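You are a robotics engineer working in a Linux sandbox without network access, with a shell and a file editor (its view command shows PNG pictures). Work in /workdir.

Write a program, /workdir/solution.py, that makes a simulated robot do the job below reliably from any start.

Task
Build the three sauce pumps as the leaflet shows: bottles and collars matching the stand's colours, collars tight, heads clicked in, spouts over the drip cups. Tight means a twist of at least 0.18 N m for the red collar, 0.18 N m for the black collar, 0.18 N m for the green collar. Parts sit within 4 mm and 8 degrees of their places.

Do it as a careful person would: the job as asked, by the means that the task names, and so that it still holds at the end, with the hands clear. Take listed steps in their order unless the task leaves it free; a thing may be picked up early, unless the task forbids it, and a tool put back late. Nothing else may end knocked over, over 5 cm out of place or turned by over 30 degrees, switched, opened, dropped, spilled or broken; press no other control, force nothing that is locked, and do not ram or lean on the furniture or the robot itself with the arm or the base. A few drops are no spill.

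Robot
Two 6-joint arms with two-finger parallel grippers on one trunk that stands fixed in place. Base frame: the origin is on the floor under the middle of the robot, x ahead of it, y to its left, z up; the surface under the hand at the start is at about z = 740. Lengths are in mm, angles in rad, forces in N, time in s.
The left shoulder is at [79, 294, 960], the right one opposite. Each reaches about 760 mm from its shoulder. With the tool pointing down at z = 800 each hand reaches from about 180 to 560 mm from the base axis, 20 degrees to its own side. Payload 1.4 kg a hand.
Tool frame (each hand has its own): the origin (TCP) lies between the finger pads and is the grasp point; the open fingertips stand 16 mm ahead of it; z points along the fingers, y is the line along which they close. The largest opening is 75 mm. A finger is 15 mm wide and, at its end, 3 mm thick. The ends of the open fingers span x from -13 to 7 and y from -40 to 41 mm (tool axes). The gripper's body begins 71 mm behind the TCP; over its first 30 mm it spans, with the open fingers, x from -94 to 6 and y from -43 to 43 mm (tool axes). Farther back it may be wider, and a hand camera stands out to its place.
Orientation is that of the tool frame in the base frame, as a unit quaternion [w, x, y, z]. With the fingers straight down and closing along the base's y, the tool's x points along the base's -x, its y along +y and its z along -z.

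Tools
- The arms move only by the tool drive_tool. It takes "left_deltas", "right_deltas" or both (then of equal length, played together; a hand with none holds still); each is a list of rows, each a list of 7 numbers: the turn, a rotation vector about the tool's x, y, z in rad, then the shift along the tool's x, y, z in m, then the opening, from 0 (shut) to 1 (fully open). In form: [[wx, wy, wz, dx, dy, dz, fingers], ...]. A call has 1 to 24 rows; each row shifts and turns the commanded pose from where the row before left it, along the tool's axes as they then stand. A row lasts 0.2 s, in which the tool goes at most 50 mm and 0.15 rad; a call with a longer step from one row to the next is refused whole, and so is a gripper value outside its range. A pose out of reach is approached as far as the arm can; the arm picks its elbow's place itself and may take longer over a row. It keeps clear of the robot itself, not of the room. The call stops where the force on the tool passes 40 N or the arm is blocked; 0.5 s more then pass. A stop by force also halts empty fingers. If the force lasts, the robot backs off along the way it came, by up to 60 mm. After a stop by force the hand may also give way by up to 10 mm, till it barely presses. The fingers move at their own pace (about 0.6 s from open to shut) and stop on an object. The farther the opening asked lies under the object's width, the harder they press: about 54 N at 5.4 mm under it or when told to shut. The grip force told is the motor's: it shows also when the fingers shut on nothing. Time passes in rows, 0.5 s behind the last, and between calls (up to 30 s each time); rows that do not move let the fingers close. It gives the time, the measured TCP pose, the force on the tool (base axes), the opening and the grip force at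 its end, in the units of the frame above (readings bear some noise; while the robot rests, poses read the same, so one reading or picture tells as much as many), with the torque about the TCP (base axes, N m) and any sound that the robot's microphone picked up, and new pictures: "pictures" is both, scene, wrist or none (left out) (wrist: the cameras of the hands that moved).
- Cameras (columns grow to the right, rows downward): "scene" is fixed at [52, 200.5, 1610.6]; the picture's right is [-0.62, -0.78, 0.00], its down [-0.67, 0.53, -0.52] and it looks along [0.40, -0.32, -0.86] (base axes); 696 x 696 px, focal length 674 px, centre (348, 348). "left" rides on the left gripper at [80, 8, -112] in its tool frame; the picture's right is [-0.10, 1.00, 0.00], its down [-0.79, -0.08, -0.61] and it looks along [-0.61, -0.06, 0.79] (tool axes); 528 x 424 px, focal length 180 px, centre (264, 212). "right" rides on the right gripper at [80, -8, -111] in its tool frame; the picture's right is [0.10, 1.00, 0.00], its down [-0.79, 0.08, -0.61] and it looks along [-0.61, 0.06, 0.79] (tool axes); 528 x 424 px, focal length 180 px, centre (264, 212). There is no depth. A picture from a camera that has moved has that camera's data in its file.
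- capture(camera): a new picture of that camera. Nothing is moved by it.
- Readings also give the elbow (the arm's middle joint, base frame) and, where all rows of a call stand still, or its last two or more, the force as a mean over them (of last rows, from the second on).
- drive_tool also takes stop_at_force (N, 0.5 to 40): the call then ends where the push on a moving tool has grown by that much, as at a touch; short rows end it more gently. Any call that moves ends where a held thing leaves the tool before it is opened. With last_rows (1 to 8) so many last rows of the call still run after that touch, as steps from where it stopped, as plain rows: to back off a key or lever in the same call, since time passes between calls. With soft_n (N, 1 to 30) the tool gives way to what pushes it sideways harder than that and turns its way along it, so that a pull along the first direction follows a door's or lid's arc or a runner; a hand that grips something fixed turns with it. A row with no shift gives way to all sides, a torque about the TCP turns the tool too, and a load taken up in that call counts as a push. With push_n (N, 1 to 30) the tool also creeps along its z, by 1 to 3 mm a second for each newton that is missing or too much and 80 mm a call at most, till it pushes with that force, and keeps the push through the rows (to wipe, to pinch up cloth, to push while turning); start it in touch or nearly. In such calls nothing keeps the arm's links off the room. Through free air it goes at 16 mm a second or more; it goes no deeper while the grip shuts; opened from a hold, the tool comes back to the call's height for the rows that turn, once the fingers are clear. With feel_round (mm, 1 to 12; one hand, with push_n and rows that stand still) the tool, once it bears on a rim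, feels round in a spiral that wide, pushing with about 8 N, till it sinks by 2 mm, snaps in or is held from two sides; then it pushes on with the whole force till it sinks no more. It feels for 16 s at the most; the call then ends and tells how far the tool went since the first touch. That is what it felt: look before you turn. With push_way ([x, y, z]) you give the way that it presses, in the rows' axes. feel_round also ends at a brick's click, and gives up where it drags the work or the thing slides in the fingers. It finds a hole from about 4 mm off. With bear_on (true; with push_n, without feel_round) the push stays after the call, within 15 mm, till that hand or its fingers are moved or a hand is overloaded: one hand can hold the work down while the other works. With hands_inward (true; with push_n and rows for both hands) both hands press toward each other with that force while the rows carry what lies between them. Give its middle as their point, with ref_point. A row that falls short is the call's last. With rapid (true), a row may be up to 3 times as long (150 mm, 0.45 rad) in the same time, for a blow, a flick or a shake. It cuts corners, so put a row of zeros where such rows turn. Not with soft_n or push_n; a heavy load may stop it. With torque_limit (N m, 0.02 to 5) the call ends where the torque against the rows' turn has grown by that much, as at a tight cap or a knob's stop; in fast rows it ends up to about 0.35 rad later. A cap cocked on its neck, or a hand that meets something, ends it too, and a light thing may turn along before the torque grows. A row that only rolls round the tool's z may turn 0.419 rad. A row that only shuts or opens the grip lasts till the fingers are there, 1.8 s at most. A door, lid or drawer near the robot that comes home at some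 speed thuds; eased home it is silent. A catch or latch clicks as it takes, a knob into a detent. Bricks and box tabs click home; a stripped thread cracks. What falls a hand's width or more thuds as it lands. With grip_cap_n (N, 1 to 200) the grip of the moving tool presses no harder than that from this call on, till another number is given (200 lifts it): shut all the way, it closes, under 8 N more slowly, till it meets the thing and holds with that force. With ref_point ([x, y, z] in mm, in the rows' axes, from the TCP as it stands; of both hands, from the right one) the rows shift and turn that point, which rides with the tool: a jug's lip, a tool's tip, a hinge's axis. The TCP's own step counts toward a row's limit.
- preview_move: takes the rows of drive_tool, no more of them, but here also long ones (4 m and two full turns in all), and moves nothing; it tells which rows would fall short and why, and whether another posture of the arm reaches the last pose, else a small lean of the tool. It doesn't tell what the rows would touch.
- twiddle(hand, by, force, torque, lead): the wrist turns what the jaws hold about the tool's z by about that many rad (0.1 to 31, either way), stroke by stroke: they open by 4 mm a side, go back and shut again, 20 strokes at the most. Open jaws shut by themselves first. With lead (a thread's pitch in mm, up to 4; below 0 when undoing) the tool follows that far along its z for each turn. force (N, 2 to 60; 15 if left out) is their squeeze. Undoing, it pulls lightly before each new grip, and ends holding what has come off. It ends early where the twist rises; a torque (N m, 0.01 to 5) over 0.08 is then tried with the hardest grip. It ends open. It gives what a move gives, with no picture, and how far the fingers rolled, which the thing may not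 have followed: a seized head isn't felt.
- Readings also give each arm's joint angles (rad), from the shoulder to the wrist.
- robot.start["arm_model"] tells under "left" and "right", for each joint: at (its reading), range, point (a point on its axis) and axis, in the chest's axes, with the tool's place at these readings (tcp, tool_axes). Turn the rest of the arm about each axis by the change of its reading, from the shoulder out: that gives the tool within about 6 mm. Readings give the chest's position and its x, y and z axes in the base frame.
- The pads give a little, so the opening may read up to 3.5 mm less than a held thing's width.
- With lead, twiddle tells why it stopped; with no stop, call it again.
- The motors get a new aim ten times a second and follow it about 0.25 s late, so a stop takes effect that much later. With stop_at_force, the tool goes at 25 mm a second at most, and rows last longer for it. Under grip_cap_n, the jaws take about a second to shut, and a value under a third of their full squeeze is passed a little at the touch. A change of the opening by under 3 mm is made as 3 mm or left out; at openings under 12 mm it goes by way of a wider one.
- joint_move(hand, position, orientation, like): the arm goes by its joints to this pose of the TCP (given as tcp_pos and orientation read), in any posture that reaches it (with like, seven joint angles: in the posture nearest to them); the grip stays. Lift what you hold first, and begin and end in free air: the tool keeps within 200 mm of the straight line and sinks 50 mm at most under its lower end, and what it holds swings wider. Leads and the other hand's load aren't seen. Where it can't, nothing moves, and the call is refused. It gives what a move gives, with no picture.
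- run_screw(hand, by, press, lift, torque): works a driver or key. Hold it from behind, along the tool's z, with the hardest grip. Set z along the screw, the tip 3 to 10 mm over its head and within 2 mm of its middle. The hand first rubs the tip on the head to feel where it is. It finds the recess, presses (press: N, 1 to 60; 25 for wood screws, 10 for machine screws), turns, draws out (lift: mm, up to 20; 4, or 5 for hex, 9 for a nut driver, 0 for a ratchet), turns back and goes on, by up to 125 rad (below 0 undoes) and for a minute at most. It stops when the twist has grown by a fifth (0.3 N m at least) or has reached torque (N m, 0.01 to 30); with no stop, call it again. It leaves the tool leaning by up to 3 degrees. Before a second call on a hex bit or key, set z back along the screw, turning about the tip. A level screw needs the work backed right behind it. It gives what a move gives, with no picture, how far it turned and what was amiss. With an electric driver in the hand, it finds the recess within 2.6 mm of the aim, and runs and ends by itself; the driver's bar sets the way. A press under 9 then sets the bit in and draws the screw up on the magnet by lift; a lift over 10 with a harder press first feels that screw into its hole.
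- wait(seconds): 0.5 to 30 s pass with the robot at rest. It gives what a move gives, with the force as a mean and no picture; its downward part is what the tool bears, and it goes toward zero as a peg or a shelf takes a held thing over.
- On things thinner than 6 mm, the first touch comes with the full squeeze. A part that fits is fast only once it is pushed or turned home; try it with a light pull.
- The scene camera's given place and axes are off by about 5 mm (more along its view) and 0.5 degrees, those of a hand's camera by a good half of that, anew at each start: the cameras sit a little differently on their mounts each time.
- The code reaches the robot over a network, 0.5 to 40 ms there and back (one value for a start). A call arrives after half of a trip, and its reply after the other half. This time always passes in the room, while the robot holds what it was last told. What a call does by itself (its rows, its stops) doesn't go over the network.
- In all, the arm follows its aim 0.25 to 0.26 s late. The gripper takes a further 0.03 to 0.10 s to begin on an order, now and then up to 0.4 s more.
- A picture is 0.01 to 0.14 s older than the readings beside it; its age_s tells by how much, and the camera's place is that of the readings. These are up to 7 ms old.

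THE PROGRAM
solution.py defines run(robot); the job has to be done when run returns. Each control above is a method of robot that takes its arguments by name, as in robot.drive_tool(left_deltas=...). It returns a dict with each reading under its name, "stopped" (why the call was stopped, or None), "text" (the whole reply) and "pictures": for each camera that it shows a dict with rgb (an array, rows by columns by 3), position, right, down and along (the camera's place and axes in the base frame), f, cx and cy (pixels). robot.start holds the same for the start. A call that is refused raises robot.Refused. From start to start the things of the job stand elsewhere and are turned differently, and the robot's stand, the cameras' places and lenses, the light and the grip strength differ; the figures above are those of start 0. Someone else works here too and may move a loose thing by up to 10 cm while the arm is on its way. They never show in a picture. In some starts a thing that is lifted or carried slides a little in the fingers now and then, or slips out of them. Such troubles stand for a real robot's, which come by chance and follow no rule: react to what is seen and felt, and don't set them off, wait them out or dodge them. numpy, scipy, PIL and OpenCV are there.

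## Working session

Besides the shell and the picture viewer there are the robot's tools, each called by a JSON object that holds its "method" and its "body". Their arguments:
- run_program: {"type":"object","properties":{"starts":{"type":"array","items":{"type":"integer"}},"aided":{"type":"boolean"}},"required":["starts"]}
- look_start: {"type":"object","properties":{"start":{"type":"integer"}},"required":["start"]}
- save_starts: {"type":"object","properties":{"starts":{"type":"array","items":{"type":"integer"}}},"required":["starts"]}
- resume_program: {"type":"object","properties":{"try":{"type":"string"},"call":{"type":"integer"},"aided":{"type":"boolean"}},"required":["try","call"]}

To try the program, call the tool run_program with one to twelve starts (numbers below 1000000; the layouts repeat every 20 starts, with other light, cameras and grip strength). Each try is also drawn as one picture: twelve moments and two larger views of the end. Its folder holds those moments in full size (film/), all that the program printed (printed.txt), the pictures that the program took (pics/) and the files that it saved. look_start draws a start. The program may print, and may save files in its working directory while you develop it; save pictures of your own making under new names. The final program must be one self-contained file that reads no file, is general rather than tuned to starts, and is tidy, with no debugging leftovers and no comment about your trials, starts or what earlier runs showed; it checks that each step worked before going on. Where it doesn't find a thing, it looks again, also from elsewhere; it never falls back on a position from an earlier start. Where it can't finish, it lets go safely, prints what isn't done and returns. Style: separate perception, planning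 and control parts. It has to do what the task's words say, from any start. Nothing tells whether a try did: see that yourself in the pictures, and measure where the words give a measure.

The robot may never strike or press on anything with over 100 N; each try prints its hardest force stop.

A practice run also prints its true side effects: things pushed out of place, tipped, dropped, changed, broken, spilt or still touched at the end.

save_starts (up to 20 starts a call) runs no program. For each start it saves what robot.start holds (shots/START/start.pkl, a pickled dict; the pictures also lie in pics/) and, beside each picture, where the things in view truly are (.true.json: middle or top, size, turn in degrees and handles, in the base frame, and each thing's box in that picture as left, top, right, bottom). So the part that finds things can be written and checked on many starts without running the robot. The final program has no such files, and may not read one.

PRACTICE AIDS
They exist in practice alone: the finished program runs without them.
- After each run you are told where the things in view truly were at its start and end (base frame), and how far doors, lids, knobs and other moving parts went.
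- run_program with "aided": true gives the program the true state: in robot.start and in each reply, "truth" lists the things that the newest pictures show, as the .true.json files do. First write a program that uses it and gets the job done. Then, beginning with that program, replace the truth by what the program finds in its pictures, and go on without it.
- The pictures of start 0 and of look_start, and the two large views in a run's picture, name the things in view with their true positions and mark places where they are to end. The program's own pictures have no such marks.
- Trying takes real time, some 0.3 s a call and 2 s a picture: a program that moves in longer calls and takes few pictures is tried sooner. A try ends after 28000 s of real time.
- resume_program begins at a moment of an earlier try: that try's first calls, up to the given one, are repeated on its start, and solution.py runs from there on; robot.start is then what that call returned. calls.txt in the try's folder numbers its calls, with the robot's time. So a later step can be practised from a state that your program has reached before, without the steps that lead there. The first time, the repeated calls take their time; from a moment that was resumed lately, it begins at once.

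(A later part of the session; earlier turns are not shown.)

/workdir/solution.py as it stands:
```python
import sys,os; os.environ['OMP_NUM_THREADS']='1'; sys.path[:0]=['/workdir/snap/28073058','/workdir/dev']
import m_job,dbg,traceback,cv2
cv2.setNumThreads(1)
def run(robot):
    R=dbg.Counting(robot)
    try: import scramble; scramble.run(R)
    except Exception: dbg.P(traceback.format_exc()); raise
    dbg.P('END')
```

```bash
cd /workdir && python dev/mk.py final && cmp solution.py snap/final_052.py && echo same; wc -l solution.py; ls; ls runs | tail -15
```

```text
same
3714 solution.py
cache
dev
old
pics
runs
shots
snap
solution.py
src
start0
052_start229
052_start230
052_start231
053_start240
053_start241
053_start242
053_start243
053_start244
053_start245
053_start246
053_start247
053_start248
053_start249
053_start250
053_start251
```

```bash
cd /workdir && cat dev/log.sh dev/sum.sh; grep -n "FRESH JOB" runs/053_start24{2,3,7}/out.txt; wc -l runs/053_start24{2,3,7}/out.txt
```

```text
#!/bin/bash
# log.sh RUN_START first last [pattern]
sed -E 's/^\[ *([0-9]+) +[0-9]+s cpu *[0-9]+\]/\1/; s/ +/ /g; s/\[ /[/g; s/ \]/]/g' /workdir/runs/$1/out.txt | awk -v a=$2 -v b=$3 '$1>=a && $1<=b' | grep -E "${4:-.}" | cut -c1-${5:-170}
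#!/bin/bash
# sum.sh RUN [pattern]
for d in /workdir/runs/$1_start*; do echo "== $(basename $d) $(tail -1 $d/out.txt | cut -c1-22) $(tail -3 $d/printed.txt | tr '\n' ' ' | cut -c1-150)"; grep -E "${2:-SETBACK|BOARD|EARLY|missing .|NOT LOC|Traceback|struck}" $d/out.txt | sed -E 's/^\[ *([0-9]+) +[0-9]+s cpu *[0-9]+\]/\1/; s/ +/ /g' | cut -c1-${3:-130}; grep -E "heard: .*(thud|crack)|stopped" $d/replies.txt | sed -E 's/(left|right) joints allow[^]]*\]//; s/push_way[^]]*\]//' | cut -c1-170; done
runs/053_start242/out.txt:270:[ 328   442s cpu  75] FRESH JOB
runs/053_start243/out.txt:292:[ 354   561s cpu 140] FRESH JOB
runs/053_start247/out.txt:353:[ 412   637s cpu 141] FRESH JOB
  1601 runs/053_start242/out.txt
  1359 runs/053_start243/out.txt
  1855 runs/053_start247/out.txt
  4815 total
```

```bash
cd /workdir
for s in 242 243 247; do echo "== $s"; dev/log.sh 053_start$s 0 9999 "SETBACK|BOARD|EARLY|missing .|NOT LOC|Traceback|struck|FRESH|TASK" 150; cat runs/053_start$s/printed.txt | tail -5; done
```

```text
== 242
328 FRESH JOB
392 FAINT missing tube
403 STOCK missing tube
403 TASK drip cup green place
434 SETBACK the drip cup does not sit right [-10.77 -81.83 19.73]
449 FAINT missing tube
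449 SEARCHED [-10.77 -81.83 19.73] missing tube
449 TASK drip cup green place
500 TASK drip cup red place
529 TASK drip cup black place
556 TASK bottle green place
590 TASK bottle black place
625 TASK bottle red place
653 TASK tube red place
708 TASK tube black place
712 SETBACK the tube is not where it was [107.06 -72.7 38.21]
729 struck out spring [167.4 -79.13 7.74]
729 FAINT tube missing tube
735 STOCK missing tube
735 SEARCHED [107.06 -72.7 38.21] missing tube
735 TASK tube black place
789 TASK tube green place
836 STOCK missing tube
836 SEARCHED None missing tube
836 SETBACK no tube is to be seen None
836 TASK tube green place
871 FAINT missing tube
882 STOCK missing tube
882 SEARCHED None missing tube
882 SETBACK no tube is to be seen None
882 TASK tube green place
915 FAINT missing tube
925 STOCK missing tube
925 SEARCHED None missing tube
925 SETBACK no tube is to be seen None
925 TASK tube green place
959 FAINT missing tube
961 NOT LOCATED l 377 0.32 [0. 0. 0. 0. 0. 0.]
964 NOT LOCATED l 379 0.33 [0. 0. 0. 0. 0. 0.]
974 STOCK missing tube
974 SEARCHED None missing tube
974 SETBACK no tube is to be seen None
974 TASK tube green place
1007 FAINT missing tube
1017 STOCK missing tube
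1017 SEARCHED None missing tube
1017 SETBACK no tube is to be seen None
1017 TASK tube green place
1050 FAINT missing tube
1062 STOCK missing tube
1062 SEARCHED None missing tube
1062 SETBACK no tube is to be seen None
1062 TASK tube green place
1095 FAINT missing tube
1106 STOCK missing tube
1106 SEARCHED None missing tube
1106 SETBACK no tube is to be seen None
1106 TASK tube green place
1157 STOCK missing tube
1157 SEARCHED None missing tube
1157 SETBACK no tube is to be seen None
1157 TASK tube green place
1193 FAINT missing tube
1203 STOCK missing tube
1203 SEARCHED None missing tube
1203 SETBACK no tube is to be seen None
1203 TASK collar black place
1208 SETBACK the black collar is not where it was [-122.69 303.54 8.27]
1224 FAINT missing tube
1224 SEARCHED [-122.69 303.54 8.27] missing tube
1224 TASK collar black place
1255 TASK collar black fasten
1323 TASK collar red place
1357 TASK collar red fasten
1421 TASK spring red place
1466 TASK spring black place
1498 TASK head red place
1532 TASK head red fasten
1551 TASK head black place
1583 TASK head black fasten
Not done: the tube of the green pump.
Not done: the collar of the green pump.
Not done: the spring of the green pump.
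Not done: the head of the green pump.
== 243
64 NOT LOCATED r 137 0.31 [0. 0. 0. 0. 0. 0.]
206 NOT LOCATED r 75 0.32 [0. 0. 0. 0. 0. 0.]
209 NOT LOCATED r 74 0.3 [0. 0. 0. 0. 0. 0.]
242 SETBACK stopped in row 2 (left hand): the force on the tool passed its limit at 44 N (the readings are from after the stop); the commanded pose is
257 struck out green bottle [-63.98 348.82 52.12]
354 FRESH JOB
417 FAINT tube missing head
433 STOCK missing head
527 BOARD MOVED [0. -0. -1.01 -7.18 -2.22 -0.] 0.25 0.7
529 BOARD MOVED [0. 0. -1.32 -9.17 -2.78 -0.] 0.2 0.69
531 BOARD MOVED [0. 0. -1.09 -7.96 0.65 -0.] 0.23 0.7
533 BOARD MOVED [0. 0. -1.63 -11.71 -2.85 -0.] 0.15 0.69
535 BOARD MOVED [0. -0. -1.11 -8.05 -0.96 -0.] 0.22 0.7
568 TASK drip cup green place
595 TASK drip cup black place
621 TASK drip cup red place
652 TASK bottle green place
677 TASK bottle black place
707 TASK bottle red place
734 TASK tube red place
763 TASK tube black place
792 TASK tube green place
797 NOT LOCATED r 66 0.27 [0. 0. 0. 0. 0. 0.]
800 NOT LOCATED r 65 0.3 [0. 0. 0. 0. 0. 0.]
803 NOT LOCATED r 75 0.23 [0. 0. 0. 0. 0. 0.]
806 NOT LOCATED r 78 0.21 [0. 0. 0. 0. 0. 0.]
809 SETBACK the fingers have missed the tube [266.56 -312.98 12.19]
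827 FAINT missing head
827 SEARCHED [266.56 -312.98 12.19] missing head
827 TASK tube green place
841 BOARD MOVED [0. 0. -1.19 -7.78 -2.66 -0.] 0.2 0.65
843 BOARD MOVED [0. 0. -1.38 -9.01 -3.06 -0.] 0.18 0.66
845 BOARD MOVED [0. 0. -1.05 -6.79 -1.93 -0.] 0.23 0.66
847 BOARD MOVED [0. 0. -1.31 -8.18 -2.76 -0.] 0.21 0.66
849 BOARD MOVED [0. 0. -1.25 -7.63 -3.21 -0.] 0.22 0.65
851 BOARD MOVED [0. 0. -0.98 -5.83 -2.83 -0.] 0.27 0.66
853 BOARD MOVED [0. 0. -0.39 -2.14 -1.18 -0.] 0.51 0.69
857 BOARD MOVED [0. 0. -0.49 -3.03 -1.52 -0.] 0.41 0.66
863 SETBACK no way for the tube None
863 TASK tube green place
863 SETBACK no tube can be taken [397.66 -169.45 2.01]
878 FAINT missing head
878 SEARCHED [397.66 -169.45 2.01] missing head
878 TASK tube green place
878 SETBACK no tube can be taken [398.22 -169.58 1.72]
892 FAINT missing head
892 SEARCHED [398.22 -169.58 1.72] missing head
892 TASK tube green place
892 SETBACK no tube can be taken [397.75 -169.61 2.03]
906 FAINT missing head
906 SEARCHED [397.75 -169.61 2.03] missing head
906 TASK tube green place
906 SETBACK no tube can be taken [397.78 -169.55 1.98]
920 FAINT missing head
920 SEARCHED [397.78 -169.55 1.98] missing head
920 TASK tube green place
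920 SETBACK no tube can be taken [398.46 -169.68 1.66]
934 FAINT missing head
934 SEARCHED [398.46 -169.68 1.66] missing head
934 TASK tube green place
934 SETBACK no tube can be taken [398.45 -169.45 1.55]
948 FAINT missing head
948 SEARCHED [398.45 -169.45 1.55] missing head
948 TASK tube green place
948 SETBACK no tube can be taken [398.09 -169.77 1.87]
963 FAINT missing head
963 SEARCHED [398.09 -169.77 1.87] missing head
963 TASK collar black place
997 TASK collar red place
1031 TASK collar black fasten
1095 TASK collar red fasten
1164 TASK spring red place
1202 TASK spring black place
1237 TASK head red place
1241 SETBACK the head is not where it was [40.04 -358.65 6.22]
1256 FAINT missing head
1256 SEARCHED [40.04 -358.65 6.22] missing head
1256 TASK head red place
1333 TASK head red fasten
1352 TASK head black place
1388 TASK head black fasten
1419 BOARD MOVED [0. 0. 1.38 10.02 1.37 -0.] 0.19 0.65
1421 BOARD MOVED [0. 0. 0.56 4.11 1.25 -0.] 0.36 0.66
1423 BOARD MOVED [0. 0. 1.21 8.32 3.72 -0.] 0.18 0.64
1425 BOARD MOVED [0. 0. 1.43 9.54 4.23 -0.] 0.16 0.64
1427 BOARD MOVED [0. 0. 1.61 11.57 4.49 -0.] 0.13 0.64
1429 BOARD MOVED [0. 0. 1.12 8.41 2.77 -0.] 0.19 0.64
1431 BOARD MOVED [0. 0. 0.89 6.82 1.87 -0.] 0.24 0.63
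1433 BOARD MOVED [0. 0. 0.98 6.99 2.61 -0.] 0.21 0.63
1435 BOARD MOVED [0. 0. 0.9 6.26 1.99 -0.] 0.24 0.63
1437 BOARD MOVED [0. 0. 1.29 9.56 0.62 -0.] 0.19 0.63
1439 BOARD MOVED [0. -0. 1.44 9.99 4.05 -0.] 0.14 0.65
1443 BOARD MOVED [0. -0. 0.4 2.81 -0.98 -0.] 0.43 0.67
1447 BOARD MOVED [0. 0. 0.51 3.7 1.35 -0.] 0.38 0.67
1486 BOARD MOVED [0. 0. -0.47 -3.15 1.22 -0.] 0.45 0.68
Not done: the tube of the green pump.
Not done: the collar of the green pump.
Not done: the spring of the green pump.
Not done: the head of the green pump.
== 247
220 SETBACK the fingers have missed the tube [-85.36 -211.02 22.36]
412 FRESH JOB
419 NOT LOCATED l 45 0.19 [0. 0. 0. 0. 0. 0.]
422 NOT LOCATED l 44 0.19 [0. 0. 0. 0. 0. 0.]
434 NOT LOCATED l 488 0.23 [0. 0. 0. 0. 0. 0.]
493 TASK drip cup green place
521 TASK drip cup black place
546 TASK drip cup red place
571 TASK bottle green place
598 TASK bottle black place
624 TASK bottle red place
655 TASK tube red place
685 TASK tube black place
697 SETBACK the tube has left the hand [168.49 1.08 48.14]
720 TASK tube black place
752 TASK tube green place
809 TASK collar green place
846 TASK collar green fasten
908 TASK collar black place
945 TASK collar black fasten
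1009 TASK collar red place
1043 TASK collar red fasten
1105 TASK spring red place
1143 TASK spring black place
1172 TASK spring green place
1209 BOARD MOVED [0. -0. -1.24 -8.33 -2.47 -0.] 0.21 0.71
1211 BOARD MOVED [0. -0. -0.86 -6.05 -0.24 -0.] 0.27 0.7
1265 BOARD MOVED [0. -0. 0.57 4.3 0.25 -0.] 0.33 0.7
1267 BOARD MOVED [0. -0. 0.83 5.75 0.52 -0.] 0.3 0.69
1269 BOARD MOVED [0. -0. 0.24 1.88 0.02 -0.] 0.51 0.69
1273 BOARD MOVED [0. -0. 0.35 2.5 0.86 -0.] 0.44 0.7
1279 TASK head red place
1313 TASK head red fasten
1329 SETBACK the head is not clicked in with its spout over the cup None
1330 TASK head red fasten
1348 TASK head black place
1403 SETBACK the head does not sit right [37.69 22.67 147.15]
1418 struck out head [37.69 22.67 147.15]
1424 TASK head black place
1489 SETBACK the head does not sit right [37.05 21.67 147.15]
1505 struck out head [37.05 21.67 147.15]
1505 TASK head green place
1535 TASK head green fasten
1554 TASK head black place
1558 SETBACK the head is not where it was [153.1 -3.42 18.16]
1580 TASK head black place
1600 SETBACK the head has left the hand [-52.26 156.83 148.02]
1616 TASK head red fasten
1635 SETBACK the head is not clicked in with its spout over the cup None
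1636 TASK head red fasten
1652 SETBACK the head is not clicked in with its spout over the cup None
1653 TASK head red fasten
1670 TASK head black place
1729 SETBACK the head does not sit right [29.79 -10.5 147.15]
1744 struck out head [29.79 -10.5 147.15]
1751 TASK head black place
1796 SETBACK the head does not sit right [52.21 28.23 147.15]
1810 struck out head [52.21 28.23 147.15]
1816 TASK head black place
1830 SETBACK the fingers have missed the head [174.67 -7.08 36.85]
1849 FAINT missing head
1849 SEARCHED [174.67 -7.08 36.85] missing head
1849 TASK head black place
1967 SETBACK the head does not sit right [42.36 25.56 147.15]
1981 struck out head [42.36 25.56 147.15]
1981 FAINT head missing spring
1988 STOCK missing head
1988 SEARCHED [42.36 25.56 147.15] missing head
1988 TASK spring black place
1996 NOT LOCATED r 65 0.28 [0. 0. 0. 0. 0. 0.]
1999 NOT LOCATED r 65 0.31 [0. 0. 0. 0. 0. 0.]
2001 SETBACK the fingers have missed the spring [125.1 -11.47 19.36]
2017 FAINT missing head
2017 SEARCHED [125.1 -11.47 19.36] missing head
2017 TASK head black place
2067 STOCK missing head
2067 SEARCHED None missing head
2067 SETBACK no head is to be seen None
Not done: the head of the black pump.
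```

```bash
cd /workdir && cat src/m_job.py
```

```text
from l_skills import *

# ======================================================================================================================
# The job
# ======================================================================================================================

MOST_SETBACKS = 9


def lies_far_back(part):
    """Whether a part is behind the rack or behind the board."""
    return part.middle[0] > (RACK_X + 10 if part.middle[1] < -80 else BOARD_HALF[0] - 10)


class Job:
    def __init__(self, robot):
        first = robot.start["pictures"]["scene"]
        self.world = World(find_board(View(first, picture_pose(first))))
        self.control = Controller(robot, self.world)
        self.lookout = Lookout(self.control, np.random.default_rng(0))
        self.hands = Hands(self.lookout)
        self.setbacks = Counter()
        self.farthest_tow = min(-self.world.base_pose[0, 3] - 330, 155)

    def undone(self):
        """The name and the pump of each part that is not done, in the leaflet's order."""
        parts = {task: self.world.seated(*task) for task in itertools.product(FITTINGS, STATION_Y)}
        return [task for task, part in parts.items() if part is None or not is_done(part)]

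    def next_task(self):
        """Within a step, the pump that is farthest from the parts comes first, and one that gave trouble last."""
        undone = self.undone()
        given_up = {colour for name, colour in undone if self.setbacks[name, colour] >= MOST_SETBACKS}
        tasks = [task for task in undone if task[1] not in given_up]
        tasks = [task for task in tasks if task[0] == tasks[0][0]]
        side = sum(np.sign(part.middle[1]) for part in self.world.loose() if tasks and part.kind.name == tasks[0][0])
        return min(tasks, key=lambda task: (self.setbacks[task] // 2, side * STATION_Y[task[1]]), default=None)

    def choose(self, name, colour):
        """A router for the part that is best put in next."""
        def suits(part):
            return part.suits(name, colour) and part.station is None

        def router_for(part, ignoring=()):
            return self.hands.router(part, berths_in_pump(self.world, part, colour), ignoring)

        for part in [arm.held for arm in self.world.arms if arm.held]:
            if suits(part) and self.setbacks[name, colour] % 2:
                return router_for(part)
        self.empty_hands()
        if not any(map(suits, self.world.parts)):
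            self.lookout.search()
        parts = sorted(filter(suits, self.world.parts), key=lambda part: part.middle[0] - 3 * part.middle[2])
        if not parts:
            self.world.doubted.clear()
            raise Setback(f"no {name} is to be seen")
        if not all(self.world.stack(name, colour)):
            raise Setback(f"the {colour} pump has come apart")
        return self.easiest(parts, router_for, self.setbacks[name, colour])

    def easiest(self, parts, router_for, setbacks):
        """The router for one of these parts. If all are hard to get at, what is in the way of one is moved first."""
        plans = []
        for router in map(router_for, parts):
            plans.append((router.plan_taking()[0], router))
            if plans[-1][0] < REGRASP_COST:
                break
        cost, router = min(plans, key=lambda plan: plan[0])
        if cost < AWKWARD_COST + 12 - 4 * setbacks:
            return router
        for part, other in itertools.product(parts, self.world.loose()):
            if other is not part and other.distance(apply(part.pose, part.skin), 70).min() < 70:
                if router_for(part, [other]).plan_taking()[0] < min(cost - 4, AWKWARD_COST + 4):
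                    self.hands.set_aside(other, part.middle)
                    return router_for(part)
        for part in filter(lies_far_back, parts):
            if self.world.board_shift() < self.farthest_tow - 20:
                self.draw_board_near(part)
                return router_for(part)
        if cost < NO_WAY:
            return router
        if setbacks % 2:
            self.world.forget(parts[0])
        raise Setback(f"no {parts[0].kind} can be taken", parts[0].middle)

    def draw_board_near(self, part):
        """Slides the board toward the robot, till what is on it no longer keeps the hand from a part on the table."""
        for other in self.world.loose():
            if other.middle[1] < 250 and apply(other.pose, other.kind.corners)[:, 0].min() < -BOARD_HALF[0]:
                self.hands.set_aside(other)
        self.hands.tow_board(-self.farthest_tow * EX, lambda: self.hands.router(part).cost_of_taking() < 4.5)

    def put_board_back(self):
        """One pull undoes the one that drew the board near, and a short one more sets the stand exactly."""
        def stand_is_back():
            return self.world.board_shift(STAND_MIDDLE) < 1.6

        for lead, point, tolerance in ((None, RACK_MIDDLE, 10), (STAND_MIDDLE, STAND_MIDDLE, 2.5)):
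            hands_free = not any(arm.held for arm in self.world.arms)
            if self.world.board_shift(point) > tolerance and self.setbacks["board"] < 6 and hands_free:
                self.setbacks["board"] += 1
                self.attempt(self.hands.tow_board, np.zeros(3), stand_is_back, lead)

    def make_way(self):
        """Picks up early, and sets aside, each part that the pumps would put out of reach once they stand."""
        foreseen = [Part(kind, upright((POCKET_X, y, FITTINGS[kind.name].seat)))
                    for y in STATION_Y.values() for kind in (BOTTLES["red"], TUBE)]

        def shut_in(part):
            by_the_stand = part in self.world.parts and abs(part.middle[1]) < 195 and part.middle[0] > 0
            return (by_the_stand and part.kind.name not in ("drip cup", "bottle")
                    and self.hands.router(part, foreseen=foreseen).cost_of_taking() > 5)

        def router_for(part, ignoring=()):
            return self.hands.router(part, ignoring=ignoring).aim_at_free_places()

        def fetch(part, setbacks):
            self.empty_hands()
            if part in self.world.parts:
                self.hands.put_down(self.hands.carry(self.easiest([part], router_for, setbacks)))

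        for setbacks in range(3):
            parts = sorted(self.world.loose(), key=lambda part: part.middle[0])
            fetched = [self.attempt(fetch, part, setbacks) for part in parts if shut_in(part)]
            if all(fetched):
                break

    def empty_hands(self):
        """Sets aside what the hands hold. What cannot be carried anywhere is put down where it is."""
        for arm in self.world.arms:
            for _ in range(3):
                if arm.held:
                    self.attempt(self.hands.set_aside, arm.held)
            if arm.held:
                self.hands.lower_and_let_go(arm)

    def level_cups(self):
        """A cup that lies askew on its ring turns in the fingers as they shut, so it is first put down on the flat."""
        for part in self.world.loose():
            if part.kind is CUP and ground(part.middle) == PLATE_Z:
                self.empty_hands()
                self.hands.set_aside(part)

    def do(self, name, colour):
        part = self.world.seated(name, colour)
        P('TASK', name, colour, 'fasten' if part else 'place')  #dbg
        if part is None:
            if name == CUP.name:
                self.attempt(self.level_cups)
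            self.hands.insert(self.hands.carry(self.choose(name, colour)), colour)
        else:
            self.empty_hands()
            fasten = self.hands.click_in if part.kind is HEAD else self.hands.tighten
            if part in self.world.parts:
                fasten(part)

    def attempt(self, action, *arguments):
        """Tells whether an action came off, and recovers if not."""
        try:
            action(*arguments)
        except Setback as setback:
            self.recover(setback)
            return False
        return True

    def recover(self, setback):
        """Gets the hands clear and takes stock where the trouble was; a part lost meanwhile is looked for too."""
        for _ in range(3):
            P('SETBACK', setback, setback.place)  #dbg
            try:
                self.hands.come_free()
                if setback.place is not None and not any(arm.held for arm in self.world.arms):
                    self.lookout.search(setback.place)
                return
            except Setback as further:
                setback = setback if further.place is None else further

    def build(self):
        while task := self.next_task():
            checkpoint(self, task)  #dbg
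            if not self.attempt(self.do, *task):
                self.setbacks[task] += 1
            elif not any(map(lies_far_back, self.world.loose())):
                self.put_board_back()

    def audit(self):
        """Looks over the stand once more; what has got out of place counts as not done."""
        shown = [part for part in self.world.parts if part.station and part.kind in (CUP, HEAD)]
        if shown:
            views = self.lookout.look_around(np.array([part.middle for part in shown]), 2, (220, 290))
            above = self.lookout.look_from_above()
            for part in shown:
                if part in self.world.parts:
                    self.attempt(self.hands.confirm, part, best_views(views, part, 2) + [above])

    def complete(self):
        for _ in range(3):
            self.build()
            self.put_board_back()
            self.attempt(self.audit)
            if self.next_task() is None:
                break

    def persist(self, action, *arguments):
        """Tells whether an action came off within three attempts."""
        return any(self.attempt(action, *arguments) for _ in range(3))

    def finish(self):
        """Leaves nothing in the hands and the hands clear, and tells what is not done."""
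        self.persist(self.empty_hands)
        for arm in self.world.arms:
            self.persist(self.control.park, arm)
        for name, colour in self.undone():
            print(f"Not done: the {name} of the {colour} pump.")
        if self.world.board_shift(STAND_MIDDLE) > 4:
            print("Not done: the stand is not back in its place.")
        if not self.undone():
            print("All three pumps are built.")

    def run(self):
        if self.persist(self.lookout.survey):
            checkpoint(self, None)  #dbg
            self.make_way()
            self.complete()
        self.finish()


def run(robot):
    Job(robot).run()
```

```bash
cd /workdir && dev/log.sh 053_start247 685 810 . 190
```

```text
685 look r 379 0.73 [0.07 -0.14 -0.13 -0.12 0.67 -1.3]
685 track tube [-0.79 0.5 -0.27] 121 0.74
685 seated tube [-0.13 0.18 -0.23] 90 0.75
685 sits? tube [-0.13 0.18 0.] 132.33 90 0.75 free 0.79 [-1.14 0.14 -0. -0.35 -2.16 0.1] | true-est [-0.33 -0.4 -0.22] tilt 0 (est 0) yaw 140.0 age 0
685 TASK tube black place
685 PLAN take tube [168.14 2.3 5.75] 3.79 r(178,-59,16 w21 tilt36) r(49,7,141 w21 tilt60)
689 look r 291 0.58 [0.14 0.06 -0.11 -0.38 -0.19 -0.52]
689 refit tube [-0.22 -0.05 -0.02 -0.08 0.35 0.31] 138 0.64
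689 truth | true-est [-0.06 0.35 -1.06] tilt 89 (est 89) yaw -168.0 age 0
689 room 2.69 3.23
692 look r 174 0.54 [-0.2 -0.08 -0.09 0.62 -0.57 1.01]
692 refit tube [-0. -0.01 -0.24 0.9 -0.25 -0.69] 74 0.54
692 at grip [0.17 0.01 -0.24 1.24 -0.25 -1.79] [-8.6 0.1 2.4]
695 shut 19.2 20.8 42.3
696 look r 170 0.55 [-0.15 -0.03 -0.01 -0.24 -0.63 -0.29]
696 in hand tube [-0.06 -0.06 -0.1 -0.09 0.03 -0.05]
697 SETBACK the tube has left the hand [168.49 1.08 48.14]
703 look r 320 0.81 [-0.12 0.06 -0.06 0.22 -1.31 0.32]
705 look r 396 0.66 [-0.1 0.03 -0.27 0.07 -1.51 0.14]
708 look r 387 0.67 [0.02 0.04 -0.04 0.14 -1.18 0.17]
710 look r 524 0.63 [0.02 0.08 0.21 -0.38 1.75 -0.41]
712 look r 652 0.65 [-0.04 0.1 -0.05 0.13 0.98 -0.38]
714 refit spring [0.07 -0.13 -0. -0.05 -0. 0.02] 161 0.73
714 pump red 80 0.65
714 pump black 141 0.67
714 pump green 177 0.63
714 standing [85.99 123.58 16.3] [18.49 -106.42 13.44] [160.99 51.08 12.78] [63.49 146.08 12.13]
714 upright [125. -200. 66.22] 183 16.93
714 upright [125. -255. 66.22] 103 19.96
714 upright [125. -310. 66.22] 100 18.1
714 upright [85.99 123.58 67.22] 168 18.04
714 upright [18.49 -106.42 67.22] 168 21.08
714 upright [160.99 51.08 49.73] 407 11.13
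714 upright [63.49 146.08 59.73] 63 16.23
714 upright [180.99 16.08 49.73] 422 12.06
714 upright [195.99 -58.92 49.73] 453 19.53
714 found tube [175.65 5.39 1.84] up 0.13 [13.84 5.66] 451 | true-est [-0.65 0.61 0.16] tilt 82 (est 83) yaw -174.0 age 0
714 FAINT tube missing
716 look r 260 0.64 [-0.21 -0.06 0.05 -0.45 1.88 0.36]
718 look r 340 0.62 [-0.25 0.04 -0.21 0.04 -0.23 -0.22]
720 look r 449 0.56 [0.14 0.13 0.2 0.13 0.61 0.28]
720 standing [50.99 76.08 13.65] [18.49 -106.42 13.44] [103.49 -68.92 12.6] [95.99 -38.92 11.31]
720 upright [125. -200. 66.22] 183 16.93
720 upright [125. -255. 66.22] 103 19.96
720 upright [125. -310. 66.22] 100 18.1
720 upright [18.49 -106.42 67.22] 168 21.08
720 upright [103.49 -68.92 59.73] 460 9.08
720 upright [95.99 -38.92 59.73] 483 13.31
720 upright [185.99 -56.42 49.73] 586 19.02
720 upright [95.99 -133.92 59.73] 352 9.53
720 upright [68.49 41.08 67.22] 362 12.88
720 found tube [175.71 5.29 1.74] up 0.13 [13.79 5.68] 630 | true-est [-0.71 0.71 0.26] tilt 82 (est 83) yaw -174.0 age 0
720 STOCK missing
720 SEARCHED [168.49 1.08 48.14] missing
720 TASK tube black place
720 PLAN take tube [175.71 5.29 1.74] 4.41 r(182,-47,15 w21 tilt40) r(51,5,132 w21 tilt50)
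724 look r 252 0.58 [-0.16 -0.16 0.05 0.03 1.04 0.15]
724 refit tube [0.05 -0.01 -0.21 0.24 0. -0.07] 124 0.55
724 truth | true-est [-0.95 0.71 0.33] tilt 82 (est 83) yaw -174.0 age 0
724 room 1.92 2.06
727 look r 157 0.57 [-0.13 0.05 -0.12 0.01 -1.35 0.45]
727 refit tube [-0.08 0.08 0.67 0.41 -0.8 0.19] 55 0.57
727 at grip [0.11 0.11 0.65 0.04 0.1 -1.14] [-7.6 0.3 2.3]
729 shut 19.4 20.8 41.0
730 look r 166 0.55 [-0.04 0.01 -0.11 -0.07 -1.08 -0.88]
730 in hand tube [-0.17 0.27 -0.21 -2.72 0.15 -1.75]
732 look r 231 0.59 [-0.01 0.07 0.01 -0.47 0.89 -0.47]
732 slip? 33 0.54 36 0.65 2.86
732 PLAN leave tube [174.28 5.49 44.29] 0.71 r(53,4,133 w20 tilt50)
734 look r 357 0.73 [-0.02 -0.01 0.02 -0.07 0.02 1.26]
734 slip? 31 0.38 28 0.44 33.92
736 steer [0.86 -0.42 0.12] 16 0.3
736 miss [-1.01 -0.91 0.79] [0.43 -0.2]
738 steer [0.04 2.43 -0.33] 15 0.45
738 miss [-1.44 -1.85 -0.06] [0.32 -0.07]
740 steer [0.21 0.06 0.01] 13 0.56
740 miss [0.63 -1.94 -0.51] [-0.08 0.24]
742 steer [-0.49 0.66 -0.14] 12 0.39
742 miss [0.54 -1.07 -0.48] [0.05 0.32]
743 sink 8 22.38 [-0.48 -0.68 2.05]
743 ENTERED 17.86 of 93.0 from [0.14 1.19 4.52] | true-est [31.57 -37.65 30.64] tilt 50 (est 0) yaw 178.0 age 1
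744 sink 12 37.16 [-0.48 -0.84 2.55]
745 sink 12 23.97 [-0.55 -0.56 3.35]
746 sink 9 1.6 [-1.64 -0.55 5.62]
746 DOWN 80.16 of 93.0
752 look r 366 0.73 [0.02 -0.32 -0.25 0.47 0.76 -1.08]
752 track tube [-1.79 0.3 -0.3] 144 0.48
752 seated tube [0.15 0.39 -0.16] 88 0.33
752 sits? tube [0.15 0.39 -0.] 132.05 88 0.33 free 0.37 [-3.15 -7.59 -0.04 12.44 -5.69 0.53] | true-est [-1.36 80.58 -0.23] tilt 0 (est 0) yaw 140.0 age 0
752 TASK tube green place
752 PLAN take tube [110.74 -378.75 5.98] 8.18 r(148,-402,14 w21 tilt43) r(40,227,24 w21 tilt49) r(48,219,24 w21 tilt25) r(52,-85,134 w21 tilt60)
757 look r 155 0.68 [0.32 0.04 -0.01 0.18 -1.52 -0.06]
757 refit tube [-0.01 -0. 0.33 -0.6 0.22 -0.39] 107 0.68
757 truth | true-est [-0.14 0.53 -0.59] tilt 89 (est 89) yaw -121.0 age 0
757 room 3.59 2.77
760 look r 101 0.63 [-0.19 0.01 -0.17 0.02 0.5 0.51]
760 refit tube [0.15 0.29 0.49 0.11 1.52 0.37] 38 0.78
760 at grip [0.48 0.69 0.58 -0.34 1.03 0.14] [-6.4 3.4 0.9]
763 shut 19.9 20.8 42.2
764 look r 101 0.63 [-0.02 0.06 -0.04 0.43 0.42 -0.31]
764 in hand tube [-0.34 1.32 -0.41 0.43 0.17 0.27]
766 look r 117 0.64 [0.14 -0.02 0. -0.48 0.39 -1.16]
766 slip? 42 0.45 41 0.49 0.28
766 PLAN leave tube [109.34 -375.67 48.7] 6.33 r(40,227,24 w21 tilt50) r(48,219,24 w21 tilt25) r(52,-85,134 w21 tilt60)
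769 look r 386 0.57 [0.07 -0.13 0.1 -0.26 -0.07 0.2]
769 slip? 42 0.66 42 0.69 0.51
772 sink 6 5.51 [-2.42 -3.2 4.71]
773 sink 3 0.9 [-3.83 -4.76 5.88]
779 look r 391 0.57 [-0.06 0.02 0. -0.39 -0.23 -0.81]
779 refit tube [0.13 0.13 -0.12 -3.5 4.01 0.49] 122 0.73
779 PLAN take tube [9.53 262.66 12.32] 1.27 r(46,222,25 w21 tilt26) r(52,-85,134 w21 tilt60)
784 look r 158 0.69 [-0.11 -0.11 0.18 -1.1 1.29 0.08]
784 refit tube [-0.2 -0.23 -0.23 0.66 0.27 -0.18] 136 0.77
784 truth | true-est [-0.18 0.07 -0.14] tilt 82 (est 82) yaw -150.0 age 0
784 room 4.22 4.32
787 look r 93 0.64 [-0.04 -0.06 -0.24 1.41 -2.01 0.]
787 refit tube [-0.02 -0.02 -0.03 0.32 -0.85 0.17] 68 0.67
787 at grip [-0.05 0.31 0.08 -0.92 2.29 0.01] [-3.6 -3. 1.8]
790 shut 20.0 20.8 41.7
791 look r 86 0.65 [-0.05 0. 0.09 -0.37 0.35 -0.33]
791 in hand tube [-0.17 -0.18 -0.3 -0.33 -0.23 -0.21]
793 look r 156 0.7 [-0.07 0.05 -0.02 -0.02 -0.17 -0.55]
793 slip? 43 0.87 43 0.89 0.24
793 PLAN leave tube [9.75 262.01 54.99] 0.61 r(53,-84,134 w21 tilt60)
796 look r 821 0.7 [-0.07 -0.03 0.14 0.31 1.34 1.03]
796 slip? 33 0.72 37 0.83 1.72
798 steer [0.58 -0.22 0.01] 19 0.66
798 miss [-0.49 -0.11 -1.67] [0.13 0.12]
799 sink 7 19.5 [-1.71 1.18 1.42]
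799 ENTERED 16.18 of 93.0 from [-0.41 -0.29 3.33] | true-est [-1.41 0.56 17.95] tilt 1 (est 0) yaw -85.0 age 1
800 sink 12 36.74 [-0.87 0.26 2.35]
801 sink 12 36.49 [-0.98 -0.04 2.61]
802 sink 3 2.57 [-2.83 -0.29 5.2]
803 sink 2 0.02 [-2.91 -2.95 5.55]
803 DOWN 91.8 of 93.0
809 look r 367 0.75 [-0.07 -0.21 -0.08 0.75 -0.46 -0.09]
809 track tube [1.24 0.43 0.37] 74 0.76
809 seated tube [0.04 -0.06 0.36] 56 0.77
809 sits? tube [0.04 -0.06 0.] -108.11 56 0.77 free 0.91 [2.13 -0.56 0. 0.35 2.31 3.92] | true-est [0.7 0.7 -0.22] tilt 0 (est 0) yaw -84.0 age 0
809 TASK collar green place
809 PLAN take green collar [-128.02 325.3 8.3] 0.64 r(-129,326,20 w41 tilt0) r(55,-79,126 w41 tilt0)
```

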